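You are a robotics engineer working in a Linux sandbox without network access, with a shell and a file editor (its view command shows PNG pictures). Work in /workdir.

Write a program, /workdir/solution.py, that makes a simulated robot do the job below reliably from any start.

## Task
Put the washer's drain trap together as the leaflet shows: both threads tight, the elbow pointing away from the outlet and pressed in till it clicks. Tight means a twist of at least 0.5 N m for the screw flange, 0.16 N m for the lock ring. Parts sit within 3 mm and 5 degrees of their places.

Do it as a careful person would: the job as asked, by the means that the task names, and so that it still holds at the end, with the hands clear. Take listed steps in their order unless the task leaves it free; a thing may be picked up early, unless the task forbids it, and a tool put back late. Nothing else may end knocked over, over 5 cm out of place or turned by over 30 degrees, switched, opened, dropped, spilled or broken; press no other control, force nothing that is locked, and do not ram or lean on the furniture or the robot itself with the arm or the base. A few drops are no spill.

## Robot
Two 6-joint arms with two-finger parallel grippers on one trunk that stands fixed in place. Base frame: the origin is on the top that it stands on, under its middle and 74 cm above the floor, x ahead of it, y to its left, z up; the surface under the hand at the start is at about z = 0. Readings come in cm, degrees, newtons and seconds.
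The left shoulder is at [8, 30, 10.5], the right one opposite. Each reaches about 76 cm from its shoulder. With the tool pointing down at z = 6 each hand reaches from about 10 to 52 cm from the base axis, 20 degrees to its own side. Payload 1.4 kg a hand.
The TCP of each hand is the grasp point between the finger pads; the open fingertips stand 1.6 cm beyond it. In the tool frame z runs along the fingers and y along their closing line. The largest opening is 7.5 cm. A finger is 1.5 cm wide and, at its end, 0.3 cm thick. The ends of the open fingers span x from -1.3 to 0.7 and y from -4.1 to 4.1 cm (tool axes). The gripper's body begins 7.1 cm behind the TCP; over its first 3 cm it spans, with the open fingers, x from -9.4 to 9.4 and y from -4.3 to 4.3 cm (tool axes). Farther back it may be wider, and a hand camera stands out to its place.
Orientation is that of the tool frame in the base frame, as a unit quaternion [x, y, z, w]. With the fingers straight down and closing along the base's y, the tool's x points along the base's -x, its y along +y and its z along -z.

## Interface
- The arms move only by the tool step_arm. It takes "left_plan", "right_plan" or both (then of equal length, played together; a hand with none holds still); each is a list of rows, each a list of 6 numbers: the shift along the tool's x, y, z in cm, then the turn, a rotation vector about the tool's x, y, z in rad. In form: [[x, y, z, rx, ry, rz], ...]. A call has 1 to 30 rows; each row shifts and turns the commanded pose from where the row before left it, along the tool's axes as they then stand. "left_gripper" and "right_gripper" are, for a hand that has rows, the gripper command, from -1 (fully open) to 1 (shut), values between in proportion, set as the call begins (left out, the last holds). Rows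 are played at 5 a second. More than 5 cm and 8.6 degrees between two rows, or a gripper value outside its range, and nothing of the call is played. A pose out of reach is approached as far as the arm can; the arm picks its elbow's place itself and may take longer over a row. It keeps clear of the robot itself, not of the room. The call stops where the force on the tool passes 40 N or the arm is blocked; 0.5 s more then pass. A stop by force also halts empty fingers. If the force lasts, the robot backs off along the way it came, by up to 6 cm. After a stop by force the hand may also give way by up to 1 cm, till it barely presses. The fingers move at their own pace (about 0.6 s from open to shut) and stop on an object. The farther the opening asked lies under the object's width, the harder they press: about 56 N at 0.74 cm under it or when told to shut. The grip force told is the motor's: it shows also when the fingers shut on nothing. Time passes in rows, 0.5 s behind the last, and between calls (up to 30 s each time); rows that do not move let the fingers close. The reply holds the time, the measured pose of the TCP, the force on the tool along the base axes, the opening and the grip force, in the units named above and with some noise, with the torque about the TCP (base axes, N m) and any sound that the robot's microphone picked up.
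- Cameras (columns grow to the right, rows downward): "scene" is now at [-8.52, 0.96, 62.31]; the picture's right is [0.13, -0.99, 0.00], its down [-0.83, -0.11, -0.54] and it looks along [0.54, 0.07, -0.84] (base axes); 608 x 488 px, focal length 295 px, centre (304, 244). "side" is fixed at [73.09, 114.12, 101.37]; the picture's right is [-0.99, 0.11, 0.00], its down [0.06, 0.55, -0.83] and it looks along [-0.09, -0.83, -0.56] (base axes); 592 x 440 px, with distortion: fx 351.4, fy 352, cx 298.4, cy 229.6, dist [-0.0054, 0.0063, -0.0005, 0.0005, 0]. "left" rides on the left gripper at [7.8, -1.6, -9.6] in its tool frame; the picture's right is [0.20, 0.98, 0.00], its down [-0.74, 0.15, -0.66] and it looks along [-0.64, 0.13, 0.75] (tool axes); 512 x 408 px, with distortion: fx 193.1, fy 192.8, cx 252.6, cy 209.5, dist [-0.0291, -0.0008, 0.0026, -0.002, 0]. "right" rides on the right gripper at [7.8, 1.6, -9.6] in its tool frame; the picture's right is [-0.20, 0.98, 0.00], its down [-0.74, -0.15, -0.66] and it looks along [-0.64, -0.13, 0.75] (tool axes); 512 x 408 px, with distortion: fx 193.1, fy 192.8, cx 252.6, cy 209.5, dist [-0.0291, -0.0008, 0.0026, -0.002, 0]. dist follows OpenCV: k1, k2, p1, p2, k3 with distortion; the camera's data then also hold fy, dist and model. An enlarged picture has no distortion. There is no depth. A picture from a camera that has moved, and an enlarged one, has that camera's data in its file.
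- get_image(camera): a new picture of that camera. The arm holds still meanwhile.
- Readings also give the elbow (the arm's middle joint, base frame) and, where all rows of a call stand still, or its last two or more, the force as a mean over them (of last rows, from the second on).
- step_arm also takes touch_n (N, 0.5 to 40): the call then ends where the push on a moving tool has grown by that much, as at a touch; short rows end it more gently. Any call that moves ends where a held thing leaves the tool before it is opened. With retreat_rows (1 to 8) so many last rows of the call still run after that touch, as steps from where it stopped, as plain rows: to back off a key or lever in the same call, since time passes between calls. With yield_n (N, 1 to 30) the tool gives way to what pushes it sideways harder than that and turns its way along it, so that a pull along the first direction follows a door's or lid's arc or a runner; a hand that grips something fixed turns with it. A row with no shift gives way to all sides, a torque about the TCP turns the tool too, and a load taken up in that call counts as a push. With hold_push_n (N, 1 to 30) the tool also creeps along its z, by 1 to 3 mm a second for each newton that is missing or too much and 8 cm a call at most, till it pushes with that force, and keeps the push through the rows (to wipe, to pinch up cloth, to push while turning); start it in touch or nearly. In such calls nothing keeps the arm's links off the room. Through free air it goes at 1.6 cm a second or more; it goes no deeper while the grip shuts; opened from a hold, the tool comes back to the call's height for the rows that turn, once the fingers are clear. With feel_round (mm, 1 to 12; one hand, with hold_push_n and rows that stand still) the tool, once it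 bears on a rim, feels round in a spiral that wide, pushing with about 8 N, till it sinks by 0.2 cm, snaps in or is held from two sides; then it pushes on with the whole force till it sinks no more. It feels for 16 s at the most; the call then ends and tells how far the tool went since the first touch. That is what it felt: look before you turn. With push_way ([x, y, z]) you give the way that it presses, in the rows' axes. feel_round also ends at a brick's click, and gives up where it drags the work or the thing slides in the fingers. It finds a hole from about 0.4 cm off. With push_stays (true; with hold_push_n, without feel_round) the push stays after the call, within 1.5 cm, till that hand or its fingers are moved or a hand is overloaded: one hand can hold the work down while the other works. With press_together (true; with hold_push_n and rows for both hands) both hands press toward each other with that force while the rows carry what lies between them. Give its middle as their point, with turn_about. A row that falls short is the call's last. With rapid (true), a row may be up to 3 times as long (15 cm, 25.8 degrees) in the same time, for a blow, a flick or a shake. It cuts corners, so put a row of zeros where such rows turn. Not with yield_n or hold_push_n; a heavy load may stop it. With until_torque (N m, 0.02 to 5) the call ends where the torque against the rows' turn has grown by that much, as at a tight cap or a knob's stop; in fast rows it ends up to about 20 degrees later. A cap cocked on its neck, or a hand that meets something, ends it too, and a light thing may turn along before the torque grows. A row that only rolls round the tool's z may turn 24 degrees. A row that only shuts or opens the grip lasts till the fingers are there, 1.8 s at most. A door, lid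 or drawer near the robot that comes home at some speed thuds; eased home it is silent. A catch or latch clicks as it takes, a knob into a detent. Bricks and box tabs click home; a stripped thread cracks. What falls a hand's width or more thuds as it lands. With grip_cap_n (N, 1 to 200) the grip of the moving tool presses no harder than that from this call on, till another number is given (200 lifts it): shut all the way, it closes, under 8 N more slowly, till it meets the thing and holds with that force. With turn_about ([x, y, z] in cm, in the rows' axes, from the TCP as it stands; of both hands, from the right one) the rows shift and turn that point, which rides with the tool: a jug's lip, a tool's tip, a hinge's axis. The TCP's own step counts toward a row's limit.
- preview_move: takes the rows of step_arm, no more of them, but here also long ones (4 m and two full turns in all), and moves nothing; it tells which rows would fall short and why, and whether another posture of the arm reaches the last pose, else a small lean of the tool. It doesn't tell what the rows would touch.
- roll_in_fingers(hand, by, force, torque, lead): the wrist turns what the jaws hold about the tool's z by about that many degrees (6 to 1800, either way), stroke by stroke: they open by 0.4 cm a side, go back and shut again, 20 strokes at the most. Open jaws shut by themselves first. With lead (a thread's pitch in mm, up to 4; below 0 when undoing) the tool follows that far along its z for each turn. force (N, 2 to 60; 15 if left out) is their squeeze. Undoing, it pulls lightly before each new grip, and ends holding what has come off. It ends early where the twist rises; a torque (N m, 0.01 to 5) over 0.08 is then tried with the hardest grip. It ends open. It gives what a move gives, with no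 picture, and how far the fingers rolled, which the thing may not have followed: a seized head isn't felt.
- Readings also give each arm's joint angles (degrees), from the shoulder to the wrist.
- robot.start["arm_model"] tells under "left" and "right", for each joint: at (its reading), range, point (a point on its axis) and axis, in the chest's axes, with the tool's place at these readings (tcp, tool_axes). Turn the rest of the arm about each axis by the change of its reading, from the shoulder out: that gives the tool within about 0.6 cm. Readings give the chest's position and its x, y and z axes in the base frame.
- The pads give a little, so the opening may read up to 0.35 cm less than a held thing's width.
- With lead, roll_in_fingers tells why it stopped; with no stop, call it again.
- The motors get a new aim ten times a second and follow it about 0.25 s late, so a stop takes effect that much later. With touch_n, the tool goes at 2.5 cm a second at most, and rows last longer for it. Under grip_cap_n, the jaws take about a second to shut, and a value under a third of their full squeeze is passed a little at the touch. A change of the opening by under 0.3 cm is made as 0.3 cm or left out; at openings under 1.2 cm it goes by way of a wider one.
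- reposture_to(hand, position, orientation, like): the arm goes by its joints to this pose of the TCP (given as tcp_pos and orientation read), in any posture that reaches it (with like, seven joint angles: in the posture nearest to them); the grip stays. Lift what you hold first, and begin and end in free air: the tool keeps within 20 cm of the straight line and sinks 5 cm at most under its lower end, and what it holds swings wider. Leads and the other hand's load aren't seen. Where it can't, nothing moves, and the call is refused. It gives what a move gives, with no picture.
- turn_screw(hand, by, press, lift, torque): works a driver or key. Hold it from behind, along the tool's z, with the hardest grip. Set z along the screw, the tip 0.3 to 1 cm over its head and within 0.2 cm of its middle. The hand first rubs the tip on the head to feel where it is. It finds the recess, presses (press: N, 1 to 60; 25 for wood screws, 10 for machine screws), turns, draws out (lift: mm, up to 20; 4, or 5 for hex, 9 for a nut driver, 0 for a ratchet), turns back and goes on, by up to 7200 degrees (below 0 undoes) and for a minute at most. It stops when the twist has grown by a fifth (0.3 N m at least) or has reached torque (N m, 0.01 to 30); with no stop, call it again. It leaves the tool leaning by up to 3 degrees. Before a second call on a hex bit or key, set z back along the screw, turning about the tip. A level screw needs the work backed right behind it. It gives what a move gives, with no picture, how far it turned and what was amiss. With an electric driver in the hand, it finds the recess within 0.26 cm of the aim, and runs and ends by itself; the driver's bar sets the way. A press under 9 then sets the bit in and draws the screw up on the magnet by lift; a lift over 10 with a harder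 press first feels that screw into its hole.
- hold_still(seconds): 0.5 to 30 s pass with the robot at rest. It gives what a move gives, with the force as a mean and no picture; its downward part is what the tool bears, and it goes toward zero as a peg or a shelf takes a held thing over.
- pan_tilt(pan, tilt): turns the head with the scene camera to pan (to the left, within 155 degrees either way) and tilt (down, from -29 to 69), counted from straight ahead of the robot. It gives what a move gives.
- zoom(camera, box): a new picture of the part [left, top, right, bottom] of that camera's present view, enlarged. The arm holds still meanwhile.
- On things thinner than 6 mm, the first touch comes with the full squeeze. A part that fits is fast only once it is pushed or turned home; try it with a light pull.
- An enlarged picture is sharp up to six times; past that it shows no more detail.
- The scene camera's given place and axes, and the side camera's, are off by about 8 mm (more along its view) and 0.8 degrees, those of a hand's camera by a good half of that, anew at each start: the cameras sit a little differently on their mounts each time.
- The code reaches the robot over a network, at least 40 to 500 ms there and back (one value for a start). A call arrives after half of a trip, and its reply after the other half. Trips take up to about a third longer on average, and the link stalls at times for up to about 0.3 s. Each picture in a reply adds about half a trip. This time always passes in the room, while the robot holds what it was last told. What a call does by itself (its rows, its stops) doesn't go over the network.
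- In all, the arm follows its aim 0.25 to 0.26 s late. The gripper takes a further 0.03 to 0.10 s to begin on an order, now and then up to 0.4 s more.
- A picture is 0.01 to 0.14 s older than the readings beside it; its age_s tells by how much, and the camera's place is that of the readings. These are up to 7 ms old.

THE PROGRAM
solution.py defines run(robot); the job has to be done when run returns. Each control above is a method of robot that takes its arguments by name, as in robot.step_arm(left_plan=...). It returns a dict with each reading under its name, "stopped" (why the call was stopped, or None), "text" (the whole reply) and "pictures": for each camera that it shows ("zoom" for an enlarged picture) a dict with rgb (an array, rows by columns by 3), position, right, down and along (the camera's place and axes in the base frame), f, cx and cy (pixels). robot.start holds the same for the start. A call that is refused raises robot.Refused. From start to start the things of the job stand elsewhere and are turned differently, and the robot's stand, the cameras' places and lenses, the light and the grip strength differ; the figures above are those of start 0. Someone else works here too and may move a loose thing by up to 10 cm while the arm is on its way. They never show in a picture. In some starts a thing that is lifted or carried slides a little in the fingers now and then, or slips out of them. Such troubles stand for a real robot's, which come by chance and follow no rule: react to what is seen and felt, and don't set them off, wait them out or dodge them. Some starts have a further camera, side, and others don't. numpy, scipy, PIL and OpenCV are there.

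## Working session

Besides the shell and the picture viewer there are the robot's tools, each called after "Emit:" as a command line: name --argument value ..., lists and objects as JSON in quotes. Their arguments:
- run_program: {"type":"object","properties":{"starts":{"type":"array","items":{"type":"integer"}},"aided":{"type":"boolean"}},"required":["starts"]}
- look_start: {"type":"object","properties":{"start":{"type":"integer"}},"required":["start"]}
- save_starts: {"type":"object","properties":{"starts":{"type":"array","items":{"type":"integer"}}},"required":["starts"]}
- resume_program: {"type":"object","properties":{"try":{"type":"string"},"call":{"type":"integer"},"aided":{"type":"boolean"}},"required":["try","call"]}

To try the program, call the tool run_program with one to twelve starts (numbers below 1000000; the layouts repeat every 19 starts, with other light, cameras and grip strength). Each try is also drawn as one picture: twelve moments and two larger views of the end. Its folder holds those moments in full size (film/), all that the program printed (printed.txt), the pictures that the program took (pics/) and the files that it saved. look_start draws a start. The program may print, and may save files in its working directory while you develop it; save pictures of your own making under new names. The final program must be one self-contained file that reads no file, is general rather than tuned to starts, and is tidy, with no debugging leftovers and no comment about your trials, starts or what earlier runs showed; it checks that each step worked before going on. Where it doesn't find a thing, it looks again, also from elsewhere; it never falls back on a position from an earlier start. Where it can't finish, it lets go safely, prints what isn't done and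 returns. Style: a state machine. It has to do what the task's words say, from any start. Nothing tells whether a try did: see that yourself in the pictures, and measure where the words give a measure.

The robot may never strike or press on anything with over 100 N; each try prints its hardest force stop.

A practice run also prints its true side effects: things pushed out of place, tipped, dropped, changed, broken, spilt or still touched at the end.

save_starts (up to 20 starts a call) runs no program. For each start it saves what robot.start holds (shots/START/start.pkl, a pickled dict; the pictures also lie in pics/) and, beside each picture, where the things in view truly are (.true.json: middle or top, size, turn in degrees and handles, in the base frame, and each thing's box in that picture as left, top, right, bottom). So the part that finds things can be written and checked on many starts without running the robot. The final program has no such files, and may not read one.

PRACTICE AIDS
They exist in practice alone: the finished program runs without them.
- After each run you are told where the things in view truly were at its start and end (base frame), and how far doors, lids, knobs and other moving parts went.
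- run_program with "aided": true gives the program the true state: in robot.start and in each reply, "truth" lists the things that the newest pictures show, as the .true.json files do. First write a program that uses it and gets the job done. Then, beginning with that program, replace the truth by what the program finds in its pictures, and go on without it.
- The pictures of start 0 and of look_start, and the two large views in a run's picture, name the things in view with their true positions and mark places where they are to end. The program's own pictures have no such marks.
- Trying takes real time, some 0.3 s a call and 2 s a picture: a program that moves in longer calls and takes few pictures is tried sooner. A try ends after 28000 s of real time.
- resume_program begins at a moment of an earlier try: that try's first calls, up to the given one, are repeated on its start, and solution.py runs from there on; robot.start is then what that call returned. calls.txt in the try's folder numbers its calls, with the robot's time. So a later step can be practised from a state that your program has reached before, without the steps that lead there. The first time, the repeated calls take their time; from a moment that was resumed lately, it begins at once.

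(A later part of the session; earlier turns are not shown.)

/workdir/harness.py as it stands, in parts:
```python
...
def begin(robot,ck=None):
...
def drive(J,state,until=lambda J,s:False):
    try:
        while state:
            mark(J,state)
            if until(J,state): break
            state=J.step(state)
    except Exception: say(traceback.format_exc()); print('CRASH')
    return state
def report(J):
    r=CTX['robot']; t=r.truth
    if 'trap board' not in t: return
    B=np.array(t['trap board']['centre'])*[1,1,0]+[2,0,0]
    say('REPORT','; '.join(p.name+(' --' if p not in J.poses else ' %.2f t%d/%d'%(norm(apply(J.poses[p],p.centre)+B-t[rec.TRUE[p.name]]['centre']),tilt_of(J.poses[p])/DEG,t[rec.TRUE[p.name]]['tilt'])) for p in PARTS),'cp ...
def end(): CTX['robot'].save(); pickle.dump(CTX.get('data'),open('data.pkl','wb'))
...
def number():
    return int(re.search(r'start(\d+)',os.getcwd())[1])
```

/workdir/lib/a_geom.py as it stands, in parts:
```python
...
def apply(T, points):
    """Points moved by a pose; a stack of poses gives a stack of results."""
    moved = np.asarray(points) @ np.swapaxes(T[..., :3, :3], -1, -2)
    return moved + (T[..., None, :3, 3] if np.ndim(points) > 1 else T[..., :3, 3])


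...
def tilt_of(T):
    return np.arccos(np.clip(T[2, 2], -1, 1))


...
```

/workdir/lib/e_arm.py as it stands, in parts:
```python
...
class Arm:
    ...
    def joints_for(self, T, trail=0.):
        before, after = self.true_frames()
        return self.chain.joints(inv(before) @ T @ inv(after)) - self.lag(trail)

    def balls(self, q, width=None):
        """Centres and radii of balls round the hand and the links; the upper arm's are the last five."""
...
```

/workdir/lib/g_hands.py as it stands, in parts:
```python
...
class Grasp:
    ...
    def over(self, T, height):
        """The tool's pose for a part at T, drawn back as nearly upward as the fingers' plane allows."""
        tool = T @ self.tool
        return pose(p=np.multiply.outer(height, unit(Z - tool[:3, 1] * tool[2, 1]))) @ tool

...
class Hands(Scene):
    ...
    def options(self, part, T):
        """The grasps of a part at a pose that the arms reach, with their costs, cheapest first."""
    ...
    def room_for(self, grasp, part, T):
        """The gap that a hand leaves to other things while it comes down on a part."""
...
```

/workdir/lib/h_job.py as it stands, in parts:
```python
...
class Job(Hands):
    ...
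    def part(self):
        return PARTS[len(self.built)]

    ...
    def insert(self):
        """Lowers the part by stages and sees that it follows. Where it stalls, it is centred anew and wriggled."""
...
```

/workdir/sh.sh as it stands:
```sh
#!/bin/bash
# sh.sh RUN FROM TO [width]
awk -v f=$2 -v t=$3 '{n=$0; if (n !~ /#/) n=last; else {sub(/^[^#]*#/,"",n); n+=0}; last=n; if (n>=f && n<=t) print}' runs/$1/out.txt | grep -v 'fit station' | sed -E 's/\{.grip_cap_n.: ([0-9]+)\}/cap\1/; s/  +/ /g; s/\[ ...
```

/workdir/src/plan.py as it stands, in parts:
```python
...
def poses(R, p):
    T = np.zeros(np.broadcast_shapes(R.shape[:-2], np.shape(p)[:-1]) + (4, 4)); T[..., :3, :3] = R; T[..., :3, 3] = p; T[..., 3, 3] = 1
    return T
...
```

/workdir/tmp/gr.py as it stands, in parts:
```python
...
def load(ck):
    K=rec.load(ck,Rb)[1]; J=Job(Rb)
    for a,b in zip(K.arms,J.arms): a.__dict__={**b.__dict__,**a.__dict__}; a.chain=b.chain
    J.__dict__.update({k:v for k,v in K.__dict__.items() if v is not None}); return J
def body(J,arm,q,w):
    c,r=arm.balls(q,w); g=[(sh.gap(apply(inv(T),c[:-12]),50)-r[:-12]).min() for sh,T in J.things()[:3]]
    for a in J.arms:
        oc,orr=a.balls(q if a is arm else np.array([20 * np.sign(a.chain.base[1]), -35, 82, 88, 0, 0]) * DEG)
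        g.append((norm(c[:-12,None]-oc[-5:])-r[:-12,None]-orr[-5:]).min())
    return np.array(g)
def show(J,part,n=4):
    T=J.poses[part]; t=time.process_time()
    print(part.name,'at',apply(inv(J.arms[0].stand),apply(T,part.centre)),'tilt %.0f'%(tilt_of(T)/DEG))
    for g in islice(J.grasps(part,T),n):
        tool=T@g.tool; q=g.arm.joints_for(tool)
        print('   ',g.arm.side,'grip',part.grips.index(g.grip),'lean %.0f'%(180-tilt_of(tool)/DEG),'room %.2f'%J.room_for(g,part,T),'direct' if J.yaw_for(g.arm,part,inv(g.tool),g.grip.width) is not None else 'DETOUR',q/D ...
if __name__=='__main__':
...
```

```bash
cd /workdir/tmp && cat > gr3.py <<'E'
from gr import *
J=load(sorted(glob.glob('runs/037_start32/ck_*_elbow_pick.pkl'))[0]); part=J.part; T=J.poses[part]
print(T, J.arms[1].base)
n=0
for c,g in J.options(part,T):
    if g.arm.side=='right':
        q=g.arm.joints_for(g.over(T,np.array([0,1.5,4]))); cs,r=g.arm.balls(q,g.opening)
        pg=(part.gap(apply(inv(T),cs.reshape(-1,3))).reshape(3,-1)-r).min()
        tool=T@g.tool
        if abs(tool[2,1])<.1 : n+=1; print('c%.1f'%c,part.grips.index(g.grip),'lean %.0f'%(180-tilt_of(tool)/DEG),'part %.2f table %.2f'%(pg,(cs[0,:,2]-r).min()),'room %.2f'%J.room_for(g,part,T),q[0]/DEG,body(J,g.arm,q[0],g.opening))
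        if n>22: break
E
python gr3.py
```

```text
[[ -0.1  -0.1  -1.  -17. ]
 [ -1.   -0.    0.1  -5. ]
 [ -0.    1.   -0.1   1.9]
 [  0.    0.    0.    1. ]] [-30.2 -17.4  10.5]
c5.6 1 lean 17 part 0.36 table 0.54 room -3.88 [  6.8 -46.  146.   77.8 -16.  104.2] [32.2 -3.  14.7 39.6 -2.3]
c5.7 1 lean 12 part 0.40 table 0.57 room -3.61 [ 15.9 -44.9 144.   78.  -10.9 113.2] [31.  -2.8 14.7 38.5 -2.8]
c6.1 1 lean 22 part 0.33 table 0.52 room -3.74 [ -2.6 -45.2 147.7  77.6 -21.   94.5] [33.4 -3.1 14.7 40.6 -1.9]
c6.3 1 lean 37 part 0.25 table 0.49 room -3.65 [-30.9 -35.4 153.3  76.  -33.4  60.7] [36.9 -3.5 14.7 43.5 -3.2]
c6.4 1 lean 27 part 0.30 table 0.51 room -3.60 [-11.9 -42.2 149.3  77.2 -25.6  84.3] [34.6 -3.2 14.7 41.8 -2.1]
c6.5 1 lean 32 part 0.28 table 0.50 room -3.30 [-20.5 -37.  150.6  76.3 -29.4  74.1] [35.8 -3.3 14.7 42.9 -2.4]
c6.7 1 lean 32 part 0.25 table 0.50 room -3.68 [-22.6 -43.8 152.3  77.9 -30.3  71.6] [35.6 -3.5 14.7 42.4 -3.2]
c6.9 1 lean 37 part 0.28 table 0.49 room -3.34 [-28.  -29.9 151.6  74.7 -32.3  64.5] [37.  -3.3 14.7 44.  -2.4]
c6.9 1 lean 27 part 0.26 table 0.51 room -4.10 [-12.7 -50.  150.9  78.8 -25.9  83.6] [34.4 -3.5 14.7 41.3 -3. ]
c7.1 1 lean 42 part 0.26 table -0.08 room -3.60 [-37.5 -25.3 153.9  73.1 -35.5  51.1] [37.6 -3.1 14.7 44.6 -2.9]
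c7.3 1 lean 42 part 0.28 table -0.08 room -3.32 [-34.3 -21.2 152.2  72.3 -34.5  55.6] [37.6 -3.  14.7 45.2 -2.2]
```

```bash
cd /workdir && cat > solution.py <<'E'
import sys; sys.path.insert(0,'/workdir')
from harness import *
def run(robot):
    J,s=begin(robot)
    s=drive(J,s,lambda J,s:s==J.pick)
    part={3:BASKET,9:BASKET,12:RING,13:ELBOW,15:RING,8:FLANGE,14:BASKET}[number()%19]
    J.built=PARTS[:PARTS.index(part)]
    drive(J,s,lambda J,s:s==J.align or J.setbacks>6)
    report(J)
    end()
E
```

```text
(no output)
```

Emit:
run_program --starts '[22,28,31,32,34,27,47,51]' --aided true

```text
start 22: the program ran to its end; ended at 185 s after 111 calls; force stops 0; side effects: dt basket is still touched; picture: runs/039_start22/film.png
truly, at the start (base frame, cm): water seal cup middle [44.7, -8.7, 3.7], turned 51.0 degrees; flange gasket middle [40.0, 28.0, 2.4], turned -90.0 degrees; odour pipe middle [32.4, -8.1, 5.6], turned 96.0 degrees; lint basket middle [15.8, 18.5, 1.8], turned -94.0 degrees; rubber bush middle [18.2, 8.7, 1.1], turned 106.0 degrees; screw flange middle [20.0, -15.7, 3.2], turned 116.0 degrees; lock ring middle [19.7, 34.7, 2.3], turned 161.0 degrees; hose elbow middle [15.2, -0.5, 1.7], turned 28.0 degrees; yellow t-shirt middle [35.0, -48.1, 0.2], its own corners (two of the hem, then the upper outer ends) [[51.7, -25.0, 0.2], [18.4, -25.0, 0.2], [9.8, -59.6, 0.3], [60.2, -59.6, 0.3]], the middle of its top edge [35.0, -68.4, 0.2], 100% lying open; trap pot middle [36.5, 7.6, 5.5], turned -90.0 degrees; trap board middle [34.5, 7.0, 1.5], turned -90.0 degrees; trap leaflet middle [61.7, 14.8, 13.3], turned -90.0 degrees
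truly, at the end (base frame, cm): water seal cup middle [44.7, -8.7, 3.7], turned 51.0 degrees; flange gasket middle [40.0, 28.0, 2.4], turned -90.0 degrees; odour pipe middle [32.4, -8.1, 5.6], turned 96.0 degrees; lint basket middle [36.3, 7.1, 19.1], turned 95.0 degrees; rubber bush middle [18.2, 8.7, 1.1], turned 106.0 degrees; screw flange middle [20.0, -15.7, 3.2], turned 116.0 degrees; lock ring middle [19.7, 34.7, 2.3], turned 161.0 degrees; hose elbow middle [15.2, -0.5, 1.7], turned 28.0 degrees; trap pot middle [36.5, 7.6, 5.5], turned -90.0 degrees; trap board middle [34.5, 7.0, 1.5], turned -90.0 degrees; trap leaflet middle [61.7, 14.8, 13.3], turned -90.0 degrees

start 28: the program ran to its end; ended at 168 s after 106 calls; force stops 0; side effects: dt basket is still touched; picture: runs/039_start28/film.png
truly, at the start (base frame, cm): water seal cup middle [41.3, -8.2, 3.7], turned 158.0 degrees; flange gasket middle [40.0, 28.0, 2.4], turned -90.0 degrees; odour pipe middle [38.7, -18.4, 5.6], turned -153.0 degrees; lint basket middle [15.4, 22.0, 1.8], turned -118.0 degrees; rubber bush middle [13.5, 11.8, 1.1], turned 104.0 degrees; screw flange middle [23.9, -14.5, 3.3], turned -149.0 degrees; lock ring middle [20.1, 33.0, 2.4], turned -153.0 degrees; hose elbow middle [14.8, 2.6, 1.7], turned 170.0 degrees; yellow t-shirt middle [35.0, -48.1, 0.2], its own corners (two of the hem, then the upper outer ends) [[51.7, -25.0, 0.2], [18.4, -25.0, 0.2], [9.8, -59.6, 0.3], [60.2, -59.6, 0.3]], the middle of its top edge [35.0, -68.4, 0.2], 100% lying open; trap pot middle [36.5, 7.6, 5.5], turned -90.0 degrees; trap board middle [34.5, 7.0, 1.5], turned -90.0 degrees; trap leaflet middle [63.7, 7.8, 13.3], turned -86.0 degrees; clothes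 tray middle [65.6, 17.2, -16.7], turned -90.0 degrees
truly, at the end (base frame, cm): water seal cup middle [41.3, -8.2, 3.7], turned 158.0 degrees; flange gasket middle [40.0, 28.0, 2.4], turned -90.0 degrees; odour pipe middle [38.7, -18.4, 5.6], turned -153.0 degrees; lint basket middle [36.3, 6.4, 19.4], turned 55.0 degrees; rubber bush middle [13.5, 11.8, 1.1], turned 104.0 degrees; screw flange middle [23.9, -14.5, 3.3], turned -149.0 degrees; lock ring middle [20.1, 33.0, 2.4], turned -153.0 degrees; hose elbow middle [14.8, 2.6, 1.7], turned 170.0 degrees; trap pot middle [36.5, 7.6, 5.5], turned -90.0 degrees; trap board middle [34.5, 7.0, 1.5], turned -90.0 degrees; trap leaflet middle [63.7, 7.8, 13.3], turned -86.0 degrees

start 31: the program ran to its end; ended at 211 s after 114 calls; force stops 0; side effects: dt lock is still touched; picture: runs/039_start31/film.png
truly, at the start (base frame, cm): water seal cup middle [36.0, -21.2, 3.7], turned -75.0 degrees; flange gasket middle [35.0, 18.0, 2.4], turned -90.0 degrees; odour pipe middle [42.8, -30.2, 5.6], turned -32.0 degrees; lint basket middle [16.7, -0.1, 3.6], turned 34.0 degrees; rubber bush middle [7.8, 8.6, 1.1], turned -151.0 degrees; screw flange middle [23.5, -25.8, 3.3], turned -90.0 degrees; lock ring middle [15.0, 24.3, 2.4], turned -90.0 degrees; hose elbow middle [18.5, -13.1, 2.6], turned 141.0 degrees; trap pot middle [31.5, -2.4, 5.5], turned -90.0 degrees; trap board middle [29.5, -3.0, 1.5], turned -90.0 degrees; yellow t-shirt middle [30.0, -58.1, 0.2], its own corners (two of the hem, then the upper outer ends) [[46.7, -35.0, 0.2], [13.4, -35.0, 0.2], [4.8, -69.6, 0.3], [55.2, -69.6, 0.3]], the middle of its top edge [30.0, -78.4, 0.2], 100% lying open; trap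 leaflet middle [58.7, 0.7, 13.3], turned -85.0 degrees; clip-on peg middle [22.0, 32.2, -29.5], turned -180.0 degrees; clip-on peg middle [22.0, 36.0, -29.5], turned -180.0 degrees
truly, at the end (base frame, cm): water seal cup middle [36.0, -21.2, 3.7], turned -75.0 degrees; flange gasket middle [35.0, 18.0, 2.4], turned -90.0 degrees; odour pipe middle [42.8, -30.2, 5.6], turned -32.0 degrees; lint basket middle [16.7, -0.1, 3.6], turned 34.0 degrees; rubber bush middle [7.8, 8.6, 1.1], turned -151.0 degrees; screw flange middle [23.5, -25.8, 3.3], turned -90.0 degrees; lock ring middle [31.3, -3.1, 18.8], turned 170.0 degrees; hose elbow middle [18.5, -13.1, 2.6], turned 141.0 degrees; trap pot middle [31.5, -2.4, 5.5], turned -90.0 degrees; trap board middle [29.5, -3.0, 1.5], turned -90.0 degrees; trap leaflet middle [58.7, 0.7, 13.3], turned -85.0 degrees
truly, parts that move: clip-on peg jaw turns from 0 (shut) to 30 (open) degrees: -0 at the start, -0 to -0 on the way, -0 at the end; clip-on peg jaw turns from 0 (shut) to 30 (open) degrees: -0 at the start, -0 to -0 on the way, -0 at the end; clip-on peg jaw turns from 0 (shut) to 30 (open) degrees: -0 at the start, -0 to -0 on the way, -0 at the end

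start 32: the program ran to its end; ended at 352 s after 200 calls; force stops 0; side effects: none; picture: runs/039_start32/film.png
truly, at the start (base frame, cm): water seal cup middle [44.6, -26.9, 3.7], turned 116.0 degrees; flange gasket middle [40.0, 8.0, 2.4], turned -90.0 degrees; odour pipe middle [40.2, -35.1, 5.6], turned -168.0 degrees; lint basket middle [16.4, -0.5, 2.7], turned 43.0 degrees; rubber bush middle [22.7, -10.8, 2.0], turned 151.0 degrees; screw flange middle [19.8, -33.5, 3.1], turned -92.0 degrees; lock ring middle [29.4, 13.4, 2.6], turned 163.0 degrees; hose elbow middle [15.8, -19.9, 1.7], turned -99.0 degrees; trap pot middle [36.5, -12.4, 5.5], turned -90.0 degrees; trap board middle [34.5, -13.0, 1.5], turned -90.0 degrees; trap leaflet middle [60.5, -9.5, 13.3], turned -88.0 degrees; yellow t-shirt middle [35.0, -68.1, 0.2], its own corners (two of the hem, then the upper outer ends) [[51.7, -45.0, 0.2], [18.4, -45.0, 0.2], [9.8, -79.6, 0.3], [60.2, -79.6, 0.3]], the middle of its top edge [35.0, -88.4, 0.2], 100% lying open
truly, at the end (base frame, cm): water seal cup middle [44.6, -26.9, 3.7], turned 116.0 degrees; flange gasket middle [40.0, 8.0, 2.4], turned -90.0 degrees; odour pipe middle [40.2, -35.1, 5.6], turned -168.0 degrees; lint basket middle [16.4, -0.5, 2.7], turned 43.0 degrees; rubber bush middle [22.7, -10.8, 2.0], turned 151.0 degrees; screw flange middle [19.8, -33.5, 3.1], turned -92.0 degrees; lock ring middle [29.4, 13.4, 2.6], turned 163.0 degrees; hose elbow middle [15.7, -19.9, 1.7], turned -97.0 degrees; trap board middle [34.5, -13.0, 1.5], turned -90.0 degrees; trap pot middle [36.5, -12.4, 5.5], turned -90.0 degrees; yellow t-shirt middle [35.0, -68.1, 0.2], its own corners (two of the hem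, then the upper outer ends) [[51.7, -45.0, 0.2], [18.4, -45.0, 0.2], [9.8, -79.6, 0.3], [60.2, -79.6, 0.3]], the middle of its top edge [35.0, -88.4, 0.2], 100% lying open
Setback: no room for the fingers at the elbow.
Setback: the left arm cannot reach.
Setback: no way to take the elbow.
Setback: no room for the fingers at the elbow.
Setback: no way to take the elbow.
Setback: no way to take the elbow.
Setback: the left arm cannot get there.

start 34: the program ran to its end; ended at 164 s after 95 calls; force stops 0; side effects: dt lock is still touched; picture: runs/039_start34/film.png
truly, at the start (base frame, cm): water seal cup middle [42.5, -17.5, 3.7], turned -90.0 degrees; flange gasket middle [40.0, 18.0, 2.4], turned -90.0 degrees; odour pipe middle [47.0, -25.8, 5.6], turned 113.0 degrees; lint basket middle [12.1, 12.1, 2.7], turned 163.0 degrees; rubber bush middle [13.3, -1.6, 1.1], turned 34.0 degrees; screw flange middle [32.2, -21.5, 3.3], turned 177.0 degrees; lock ring middle [22.1, 17.6, 2.6], turned 155.0 degrees; hose elbow middle [19.5, -17.8, 2.3], turned -115.0 degrees; trap pot middle [36.5, -2.4, 5.5], turned -90.0 degrees; trap board middle [34.5, -3.0, 1.5], turned -90.0 degrees; yellow t-shirt middle [35.0, -58.1, 0.2], its own corners (two of the hem, then the upper outer ends) [[51.7, -35.0, 0.2], [18.4, -35.0, 0.2], [9.8, -69.6, 0.3], [60.2, -69.6, 0.3]], the middle of its top edge [35.0, -78.4, 0.2], 100% lying open; trap leaflet middle [65.6, -1.2, 13.3], turned -96.0 degrees; folded green t-shirt middle [65.9, 7.5, -14.4], turned 1.0 degrees; folded blue t-shirt middle [65.6, 7.3, -16.5], turned -1.0 degrees; clothes tray middle [65.6, 7.2, -16.7], turned -90.0 degrees
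truly, at the end (base frame, cm): water seal cup middle [42.5, -17.5, 3.7], turned -90.0 degrees; flange gasket middle [40.0, 18.0, 2.4], turned -90.0 degrees; odour pipe middle [47.0, -25.8, 5.6], turned 113.0 degrees; lint basket middle [12.1, 12.1, 2.7], turned 163.0 degrees; rubber bush middle [13.3, -1.6, 1.1], turned 34.0 degrees; screw flange middle [32.2, -21.5, 3.3], turned 177.0 degrees; lock ring middle [36.3, -2.7, 18.8], turned 125.0 degrees; hose elbow middle [19.5, -17.8, 2.3], turned -115.0 degrees; trap pot middle [36.5, -2.4, 5.5], turned -90.0 degrees; trap board middle [34.5, -3.0, 1.5], turned -90.0 degrees; trap leaflet middle [65.6, -1.2, 13.3], turned -96.0 degrees

start 27: the program ran to its end; ended at 214 s after 139 calls; force stops 0; side effects: dt lid is still touched; picture: runs/039_start27/film.png
truly, at the start (base frame, cm): water seal cup middle [45.8, -24.0, 3.7], turned 98.0 degrees; flange gasket middle [40.0, 18.0, 2.4], turned -90.0 degrees; odour pipe middle [32.9, -25.1, 5.6], turned 78.0 degrees; lint basket middle [10.3, 8.7, 2.7], turned 48.0 degrees; rubber bush middle [20.2, 0.6, 1.7], turned -112.0 degrees; screw flange middle [19.7, -26.3, 3.1], turned -156.0 degrees; lock ring middle [28.0, 23.7, 2.6], turned 41.0 degrees; hose elbow middle [24.5, -10.2, 3.9], turned -90.0 degrees; trap pot middle [36.5, -2.4, 5.5], turned -90.0 degrees; trap board middle [34.5, -3.0, 1.5], turned -90.0 degrees; yellow t-shirt middle [35.0, -58.1, 0.2], its own corners (two of the hem, then the upper outer ends) [[51.7, -35.0, 0.2], [18.4, -35.0, 0.2], [9.8, -69.6, 0.3], [60.2, -69.6, 0.3]], the middle of its top edge [35.0, -78.4, 0.2], 100% lying open; trap leaflet middle [61.5, 2.6, 13.3], turned -92.0 degrees
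truly, at the end (base frame, cm): water seal cup middle [45.8, -24.0, 3.7], turned 98.0 degrees; flange gasket middle [40.0, 18.0, 2.4], turned -90.0 degrees; odour pipe middle [32.9, -25.1, 5.6], turned 78.0 degrees; lint basket middle [10.3, 8.7, 2.7], turned 48.0 degrees; rubber bush middle [20.2, 0.6, 1.7], turned -112.0 degrees; screw flange middle [36.6, -2.9, 14.4], turned -33.0 degrees; lock ring middle [28.0, 23.7, 2.6], turned 41.0 degrees; hose elbow middle [24.5, -10.2, 3.9], turned -90.0 degrees; trap pot middle [36.5, -2.4, 5.5], turned -90.0 degrees; trap board middle [34.5, -3.0, 1.5], turned -90.0 degrees; trap leaflet middle [61.5, 2.6, 13.3], turned -92.0 degrees

start 47: the program ran to its end; ended at 316 s after 195 calls; force stops 0; side effects: none; picture: runs/039_start47/film.png
truly, at the start (base frame, cm): water seal cup middle [41.3, -8.2, 3.7], turned 158.0 degrees; flange gasket middle [40.0, 28.0, 2.4], turned -90.0 degrees; odour pipe middle [38.7, -18.4, 5.6], turned -153.0 degrees; rubber bush middle [13.5, 11.8, 1.1], turned 104.0 degrees; screw flange middle [23.9, -14.5, 3.3], turned -149.0 degrees; lock ring middle [20.1, 33.0, 2.4], turned -153.0 degrees; hose elbow middle [14.8, 2.6, 1.7], turned 170.0 degrees; yellow t-shirt middle [35.0, -48.1, 0.2], its own corners (two of the hem, then the upper outer ends) [[51.7, -25.0, 0.2], [18.4, -25.0, 0.2], [9.8, -59.6, 0.3], [60.2, -59.6, 0.3]], the middle of its top edge [35.0, -68.4, 0.2], 100% lying open; trap pot middle [36.5, 7.6, 5.5], turned -90.0 degrees; trap board middle [34.5, 7.0, 1.5], turned -90.0 degrees; trap leaflet middle [63.7, 7.8, 13.3], turned -86.0 degrees
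truly, at the end (base frame, cm): water seal cup middle [41.3, -8.2, 3.7], turned 158.0 degrees; flange gasket middle [40.0, 28.0, 2.4], turned -90.0 degrees; odour pipe middle [38.7, -18.4, 5.6], turned -153.0 degrees; lint basket middle [15.4, 22.0, 1.8], turned -118.0 degrees; rubber bush middle [13.5, 11.8, 1.1], turned 104.0 degrees; screw flange middle [23.9, -14.5, 3.3], turned -149.0 degrees; lock ring middle [20.1, 33.0, 2.4], turned -153.0 degrees; hose elbow middle [14.8, 2.6, 1.7], turned 170.0 degrees; trap board middle [34.5, 7.0, 1.5], turned -90.0 degrees; trap pot middle [36.5, 7.6, 5.5], turned -90.0 degrees; airer board middle [33.9, 17.2, -30.3], turned -90.0 degrees
Setback: the right arm cannot get there.
Setback: the right arm cannot get there.
Setback: the right arm cannot get there.
Setback: no way to take the basket.
Setback: the right arm cannot get there.
Setback: the right arm cannot get there.
Setback: the right arm cannot get there.

start 51: the simulator could not run this start; take another
```

```bash
cd /workdir; ./sh.sh 039_start47 70 125 250 | grep -v ' n1 tool' | head -40; echo; grep -a 'preview\|PRINT\|short' runs/039_start32/out.txt | cut -c1-260; grep -ac preview runs/039_start*/out.txt; grep -a 'preview.*False' runs/039_start{22,28,31,34,27}/out.txt
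```

```text
 #70 fit flange v1 s0.62 e80 sh1.00 (-12.50 -21.50 0.86 t0.7@131 y0) c[-12.51 -21.48 3.26] TRUE [-12.6 -21.5 3.3] t0 y-149.0
 #70 fit flange v1 s0.24 e-1 sh0.87 (-14.27 -20.03 5.92 t168.4@-96 y173) c[-14.32 -20.51 3.57] TRUE [-12.6 -21.5 3.3] t0 y-149.0
 #70 fit flange v1 s0.19 e-8 sh1.00 (-13.72 -21.68 6.25 t155.0@26 y120) c[-12.81 -21.23 4.07] TRUE [-12.6 -21.5 3.3] t0 y-149.0
 #71 l n3 tool(-19.43 -0.57 17.41 t157.3@-79 y-89) w7.50 g0 F[0.1 2.7 -3.5] M[0.11 -0.02 -0.04] 
 #72 fit elbow v1 s0.27 e2 sh1.00 (-19.02 -3.86 0.14 t16.0@110 y163) c[-21.32 -2.51 2.66] TRUE [-21.7 -4.4 1.7] t97 y170.0
 #72 fit elbow v1 s0.36 e11 sh1.00 (-19.84 -7.15 2.56 t93.0@86 y168) c[-21.76 -4.06 2.08] TRUE [-21.7 -4.4 1.7] t97 y170.0
 #72 fit elbow v1 s0.31 e5 sh1.00 (-24.25 -2.04 2.40 t80.9@-2 y-74) c[-21.26 -4.16 2.25] TRUE [-21.7 -4.4 1.7] t97 y170.0
 #73 r n6 tool(2.32 -18.06 16.14 t162.2@26 y38) w7.50 g0 F[-4.5 -1.7 -4. ] M[0.04 -0.02 -0.05] 
 #74 fit cup v1 s0.65 e62 sh1.00 (4.70 -15.17 0.78 t0.3@8 y-0) c[4.72 -15.17 3.58] TRUE [4.8 -15.2 3.7] t0 y158.0
 #74 fit cup v1 s0.35 e5 sh1.00 (1.75 -16.80 3.76 t79.2@29 y117) c[4.16 -15.48 4.28] TRUE [4.8 -15.2 3.7] t0 y158.0
 #74 fit cup v1 s0.81 e31 sh1.00 (4.71 -15.17 6.54 t179.6@10 y-160) c[4.73 -15.16 3.75] TRUE [4.8 -15.2 3.7] t0 y158.0
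== #74 cup pick cpu27 wall149 t136
== #74 basket pick cpu27 wall149 t136
 #75 l n13 tool(-12.60 29.40 30.05 t133.1@18 y18) w7.50 g0 F[0.7 -0.8 -3.6] M[0.03 -0.08 0.02] 
 #76 r n1 open5.5 tool(2.09 -18.19 16.29 t162.8@27 y39) w5.50 g0 F[-4.3 -1.2 -2.1] M[0.02 -0.08 -0.06] 
 #77 preview right q[82. 33. 76. 39. -9. -101.] True
 #78 r n12 tool(-4.95 -3.80 14.73 t154.5@66 y36) w5.50 g0 F[3. 4.3 2.1] M[-0.08 0.02 -0.05] 
 #79 r n12 tool(-21.34 9.78 11.01 t148.9@102 y25) w5.50 g0 F[0. -0.1 3. ] M[-0.08 -0.04 -0.09] 
 #80 fit basket v1 s0.50 e19 sh1.00 (-18.45 15.71 1.83 t83.6@-176 y-86) c[-21.07 15.51 2.13] TRUE [-21.1 15. 1.8] t81 y-118.0
 #81 r n7 tool(-21.66 13.11 5.62 t149.7@99 y17) w5.50 g0 F[-0.9 -6.6 -1.1] M[-0.08 0.02 0.02] 
 #82 fit basket v1 s0.51 e21 sh1.00 (-18.53 15.68 1.94 t84.0@-175 y-86) c[-21.15 15.47 2.22] TRUE [-21.1 15. 1.8] t81 y-118.0
 #83 r n2 tool(-21.61 13.90 4.62 t149.1@99 y15) w5.50 g0 F[-0.7 -6.1 -0.6] M[-0.01 -0.01 -0.02] 
 #84 r n3 tool(-21.59 14.14 4.27 t149.1@99 y15) w5.50 g0 F[0.1 -4.3 -0.1] M[-0.06 -0.04 -0.03] right hand out of reach, approached as far as the arm can: row 2 (row 2: the arm would meet the other arm; short by 0.3 cm and 0.0 degrees)
PRINT Setback: the right arm cannot get there.
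 at settle:265 < seize:252 < pick:114
== #84 basket recover cpu28 wall163 t153
 #87 r n1 open6.5 tool(-21.62 14.36 4.30 t148.8@99 y15) w6.50 g0 F[0. 0.8 -0.5] M[0. 0.02 -0.01] 
 #88 r n6 tool(-19.91 12.65 7.31 t148.6@98 y14) w6.50 g0 F[0.4 4.9 -0.5] M[0.09 -0.03 -0.06] 
== #88 basket find_again cpu28 wall166 t158
 #89 r n3 tool(-19.90 12.50 14.32 t140.9@95 y7) w6.50 g0 F[-0.5 4.7 1. ] M[-0.01 -0.01 -0.08] 
 #90 r n3 tool(-19.45 12.11 14.94 t141.2@94 y20) w6.50 g0 F[-1.9 -6.9 -3.4] M[0.07 -0.01 0.08] 
 #91 r n18 tool(-21.15 10.49 17.56 t152.4@87 y136) w6.50 g0 F[-2.3 -8.7 -5.2] M[0.07 -0.03 0.04] 
 #92 r n3 tool(-21.05 10.94 17.70 t154.8@86 y151) w6.50 g0 F[-1.2 -6.6 -2.6] M[0.06 0. 0.06] 
 #94 r n2 tool(-23.60 8.11 16.95 t156.0@88 y156) w6.50 g0 F[0.4 5.9 2.8] M[-0.03 0. 0.05] 
 #95 fit basket v1 s0.25 e-0 sh1.00 (-21.62 15.43 0.16 t16.4@-133 y-49) c[-22.13 14.88 2.7 ] TRUE [-21.1 15. 1.8] t81 y-118.0
 #95 fit basket v1 s0.74 e44 sh1.00 (-18.42 15.65 1.64 t81.6@-175 y-85) c[-21.03 15.4 2.03] TRUE [-21.1 15. 1.8] t81 y-118.0
 #95 fit basket v1 s0.34 e7 sh1.00 (-19.93 14.13 4.21 t138.4@137 y-132) c[-21.22 15.33 2.22] TRUE [-21.1 15. 1.8] t81 y-118.0
== #95 basket pick cpu29 wall176 t168
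 #96 r n1 open5.5 tool(-23.49 8.42 16.81 t155.3@87 y154) w5.50 g0 F[1.9 6.2 3.4] M[-0.06 0.01 0.07] 
 #97 preview right q[82. 33. 75. 39. -9. -102.] True

  #100 preview left q[-80.  40.  60.  54.   6.  12.] True
PRINT Setback: no room for the fingers at the elbow.
  #121 preview left q[-80.  38.  63.  51.   7.  11.] False
  #123 preview left q[-74.  53.  37.  74.  25.  13.] True
PRINT Setback: the left arm cannot reach.
  #142 preview left q[-79.  44.  53.  60.  11.  11.] False
PRINT Setback: no way to take the elbow.
  #152 preview left q[-78.  53.  35.  77.  13.   8.] True
PRINT Setback: no room for the fingers at the elbow.
  #168 preview left q[-79.  43.  53.  60.  10.   9.] False
PRINT Setback: no way to take the elbow.
  #177 preview left q[-81.  39.  62.  52.   4.  10.] False
PRINT Setback: no way to take the elbow.
  #186 preview left q[-79.  43.  54.  59.  10.   9.] True
  #200 l n3  tool(-22.04 -7.54 4.35 t153.8@-103 y-109) w4.68 g0 F[ 1.3 -5.3  1.1] M[ 0.11  0.   -0.02] left hand out of reach, approached as far as the arm can: row 1 (row 1: the arm would meet the robot's body; short by 2.2 cm and 3.0 degrees)
PRINT Setback: the left arm cannot get there.
runs/039_start22/out.txt:2
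runs/039_start27/out.txt:8
runs/039_start28/out.txt:1
runs/039_start31/out.txt:1
runs/039_start32/out.txt:8
runs/039_start34/out.txt:1
runs/039_start47/out.txt:7
runs/039_start22/out.txt:  #86 preview left q[-86. -21. 136.  77. -16.  94.] False
runs/039_start27/out.txt:  #97 preview right q[  2. -36. 134.  79. -21. -89.] False
runs/039_start27/out.txt:  #99 preview right q[ 28. -37. 135.  78.  27.  97.] False
runs/039_start27/out.txt:  #101 preview right q[ 26. -46. 139.  71.  23.  63.] False
runs/039_start27/out.txt:  #103 preview right q[  3. -42. 137.  74. -20. -67.] False
runs/039_start27/out.txt:  #105 preview right q[   4.  -31.  131.   84.  -19. -109.] False
runs/039_start27/out.txt:  #108 preview left q[-83.  49.  43.  51. -17.  -9.] False
runs/039_start27/out.txt:  #110 preview left q[-81.  48.  44.  50.  -5.  10.] False
```

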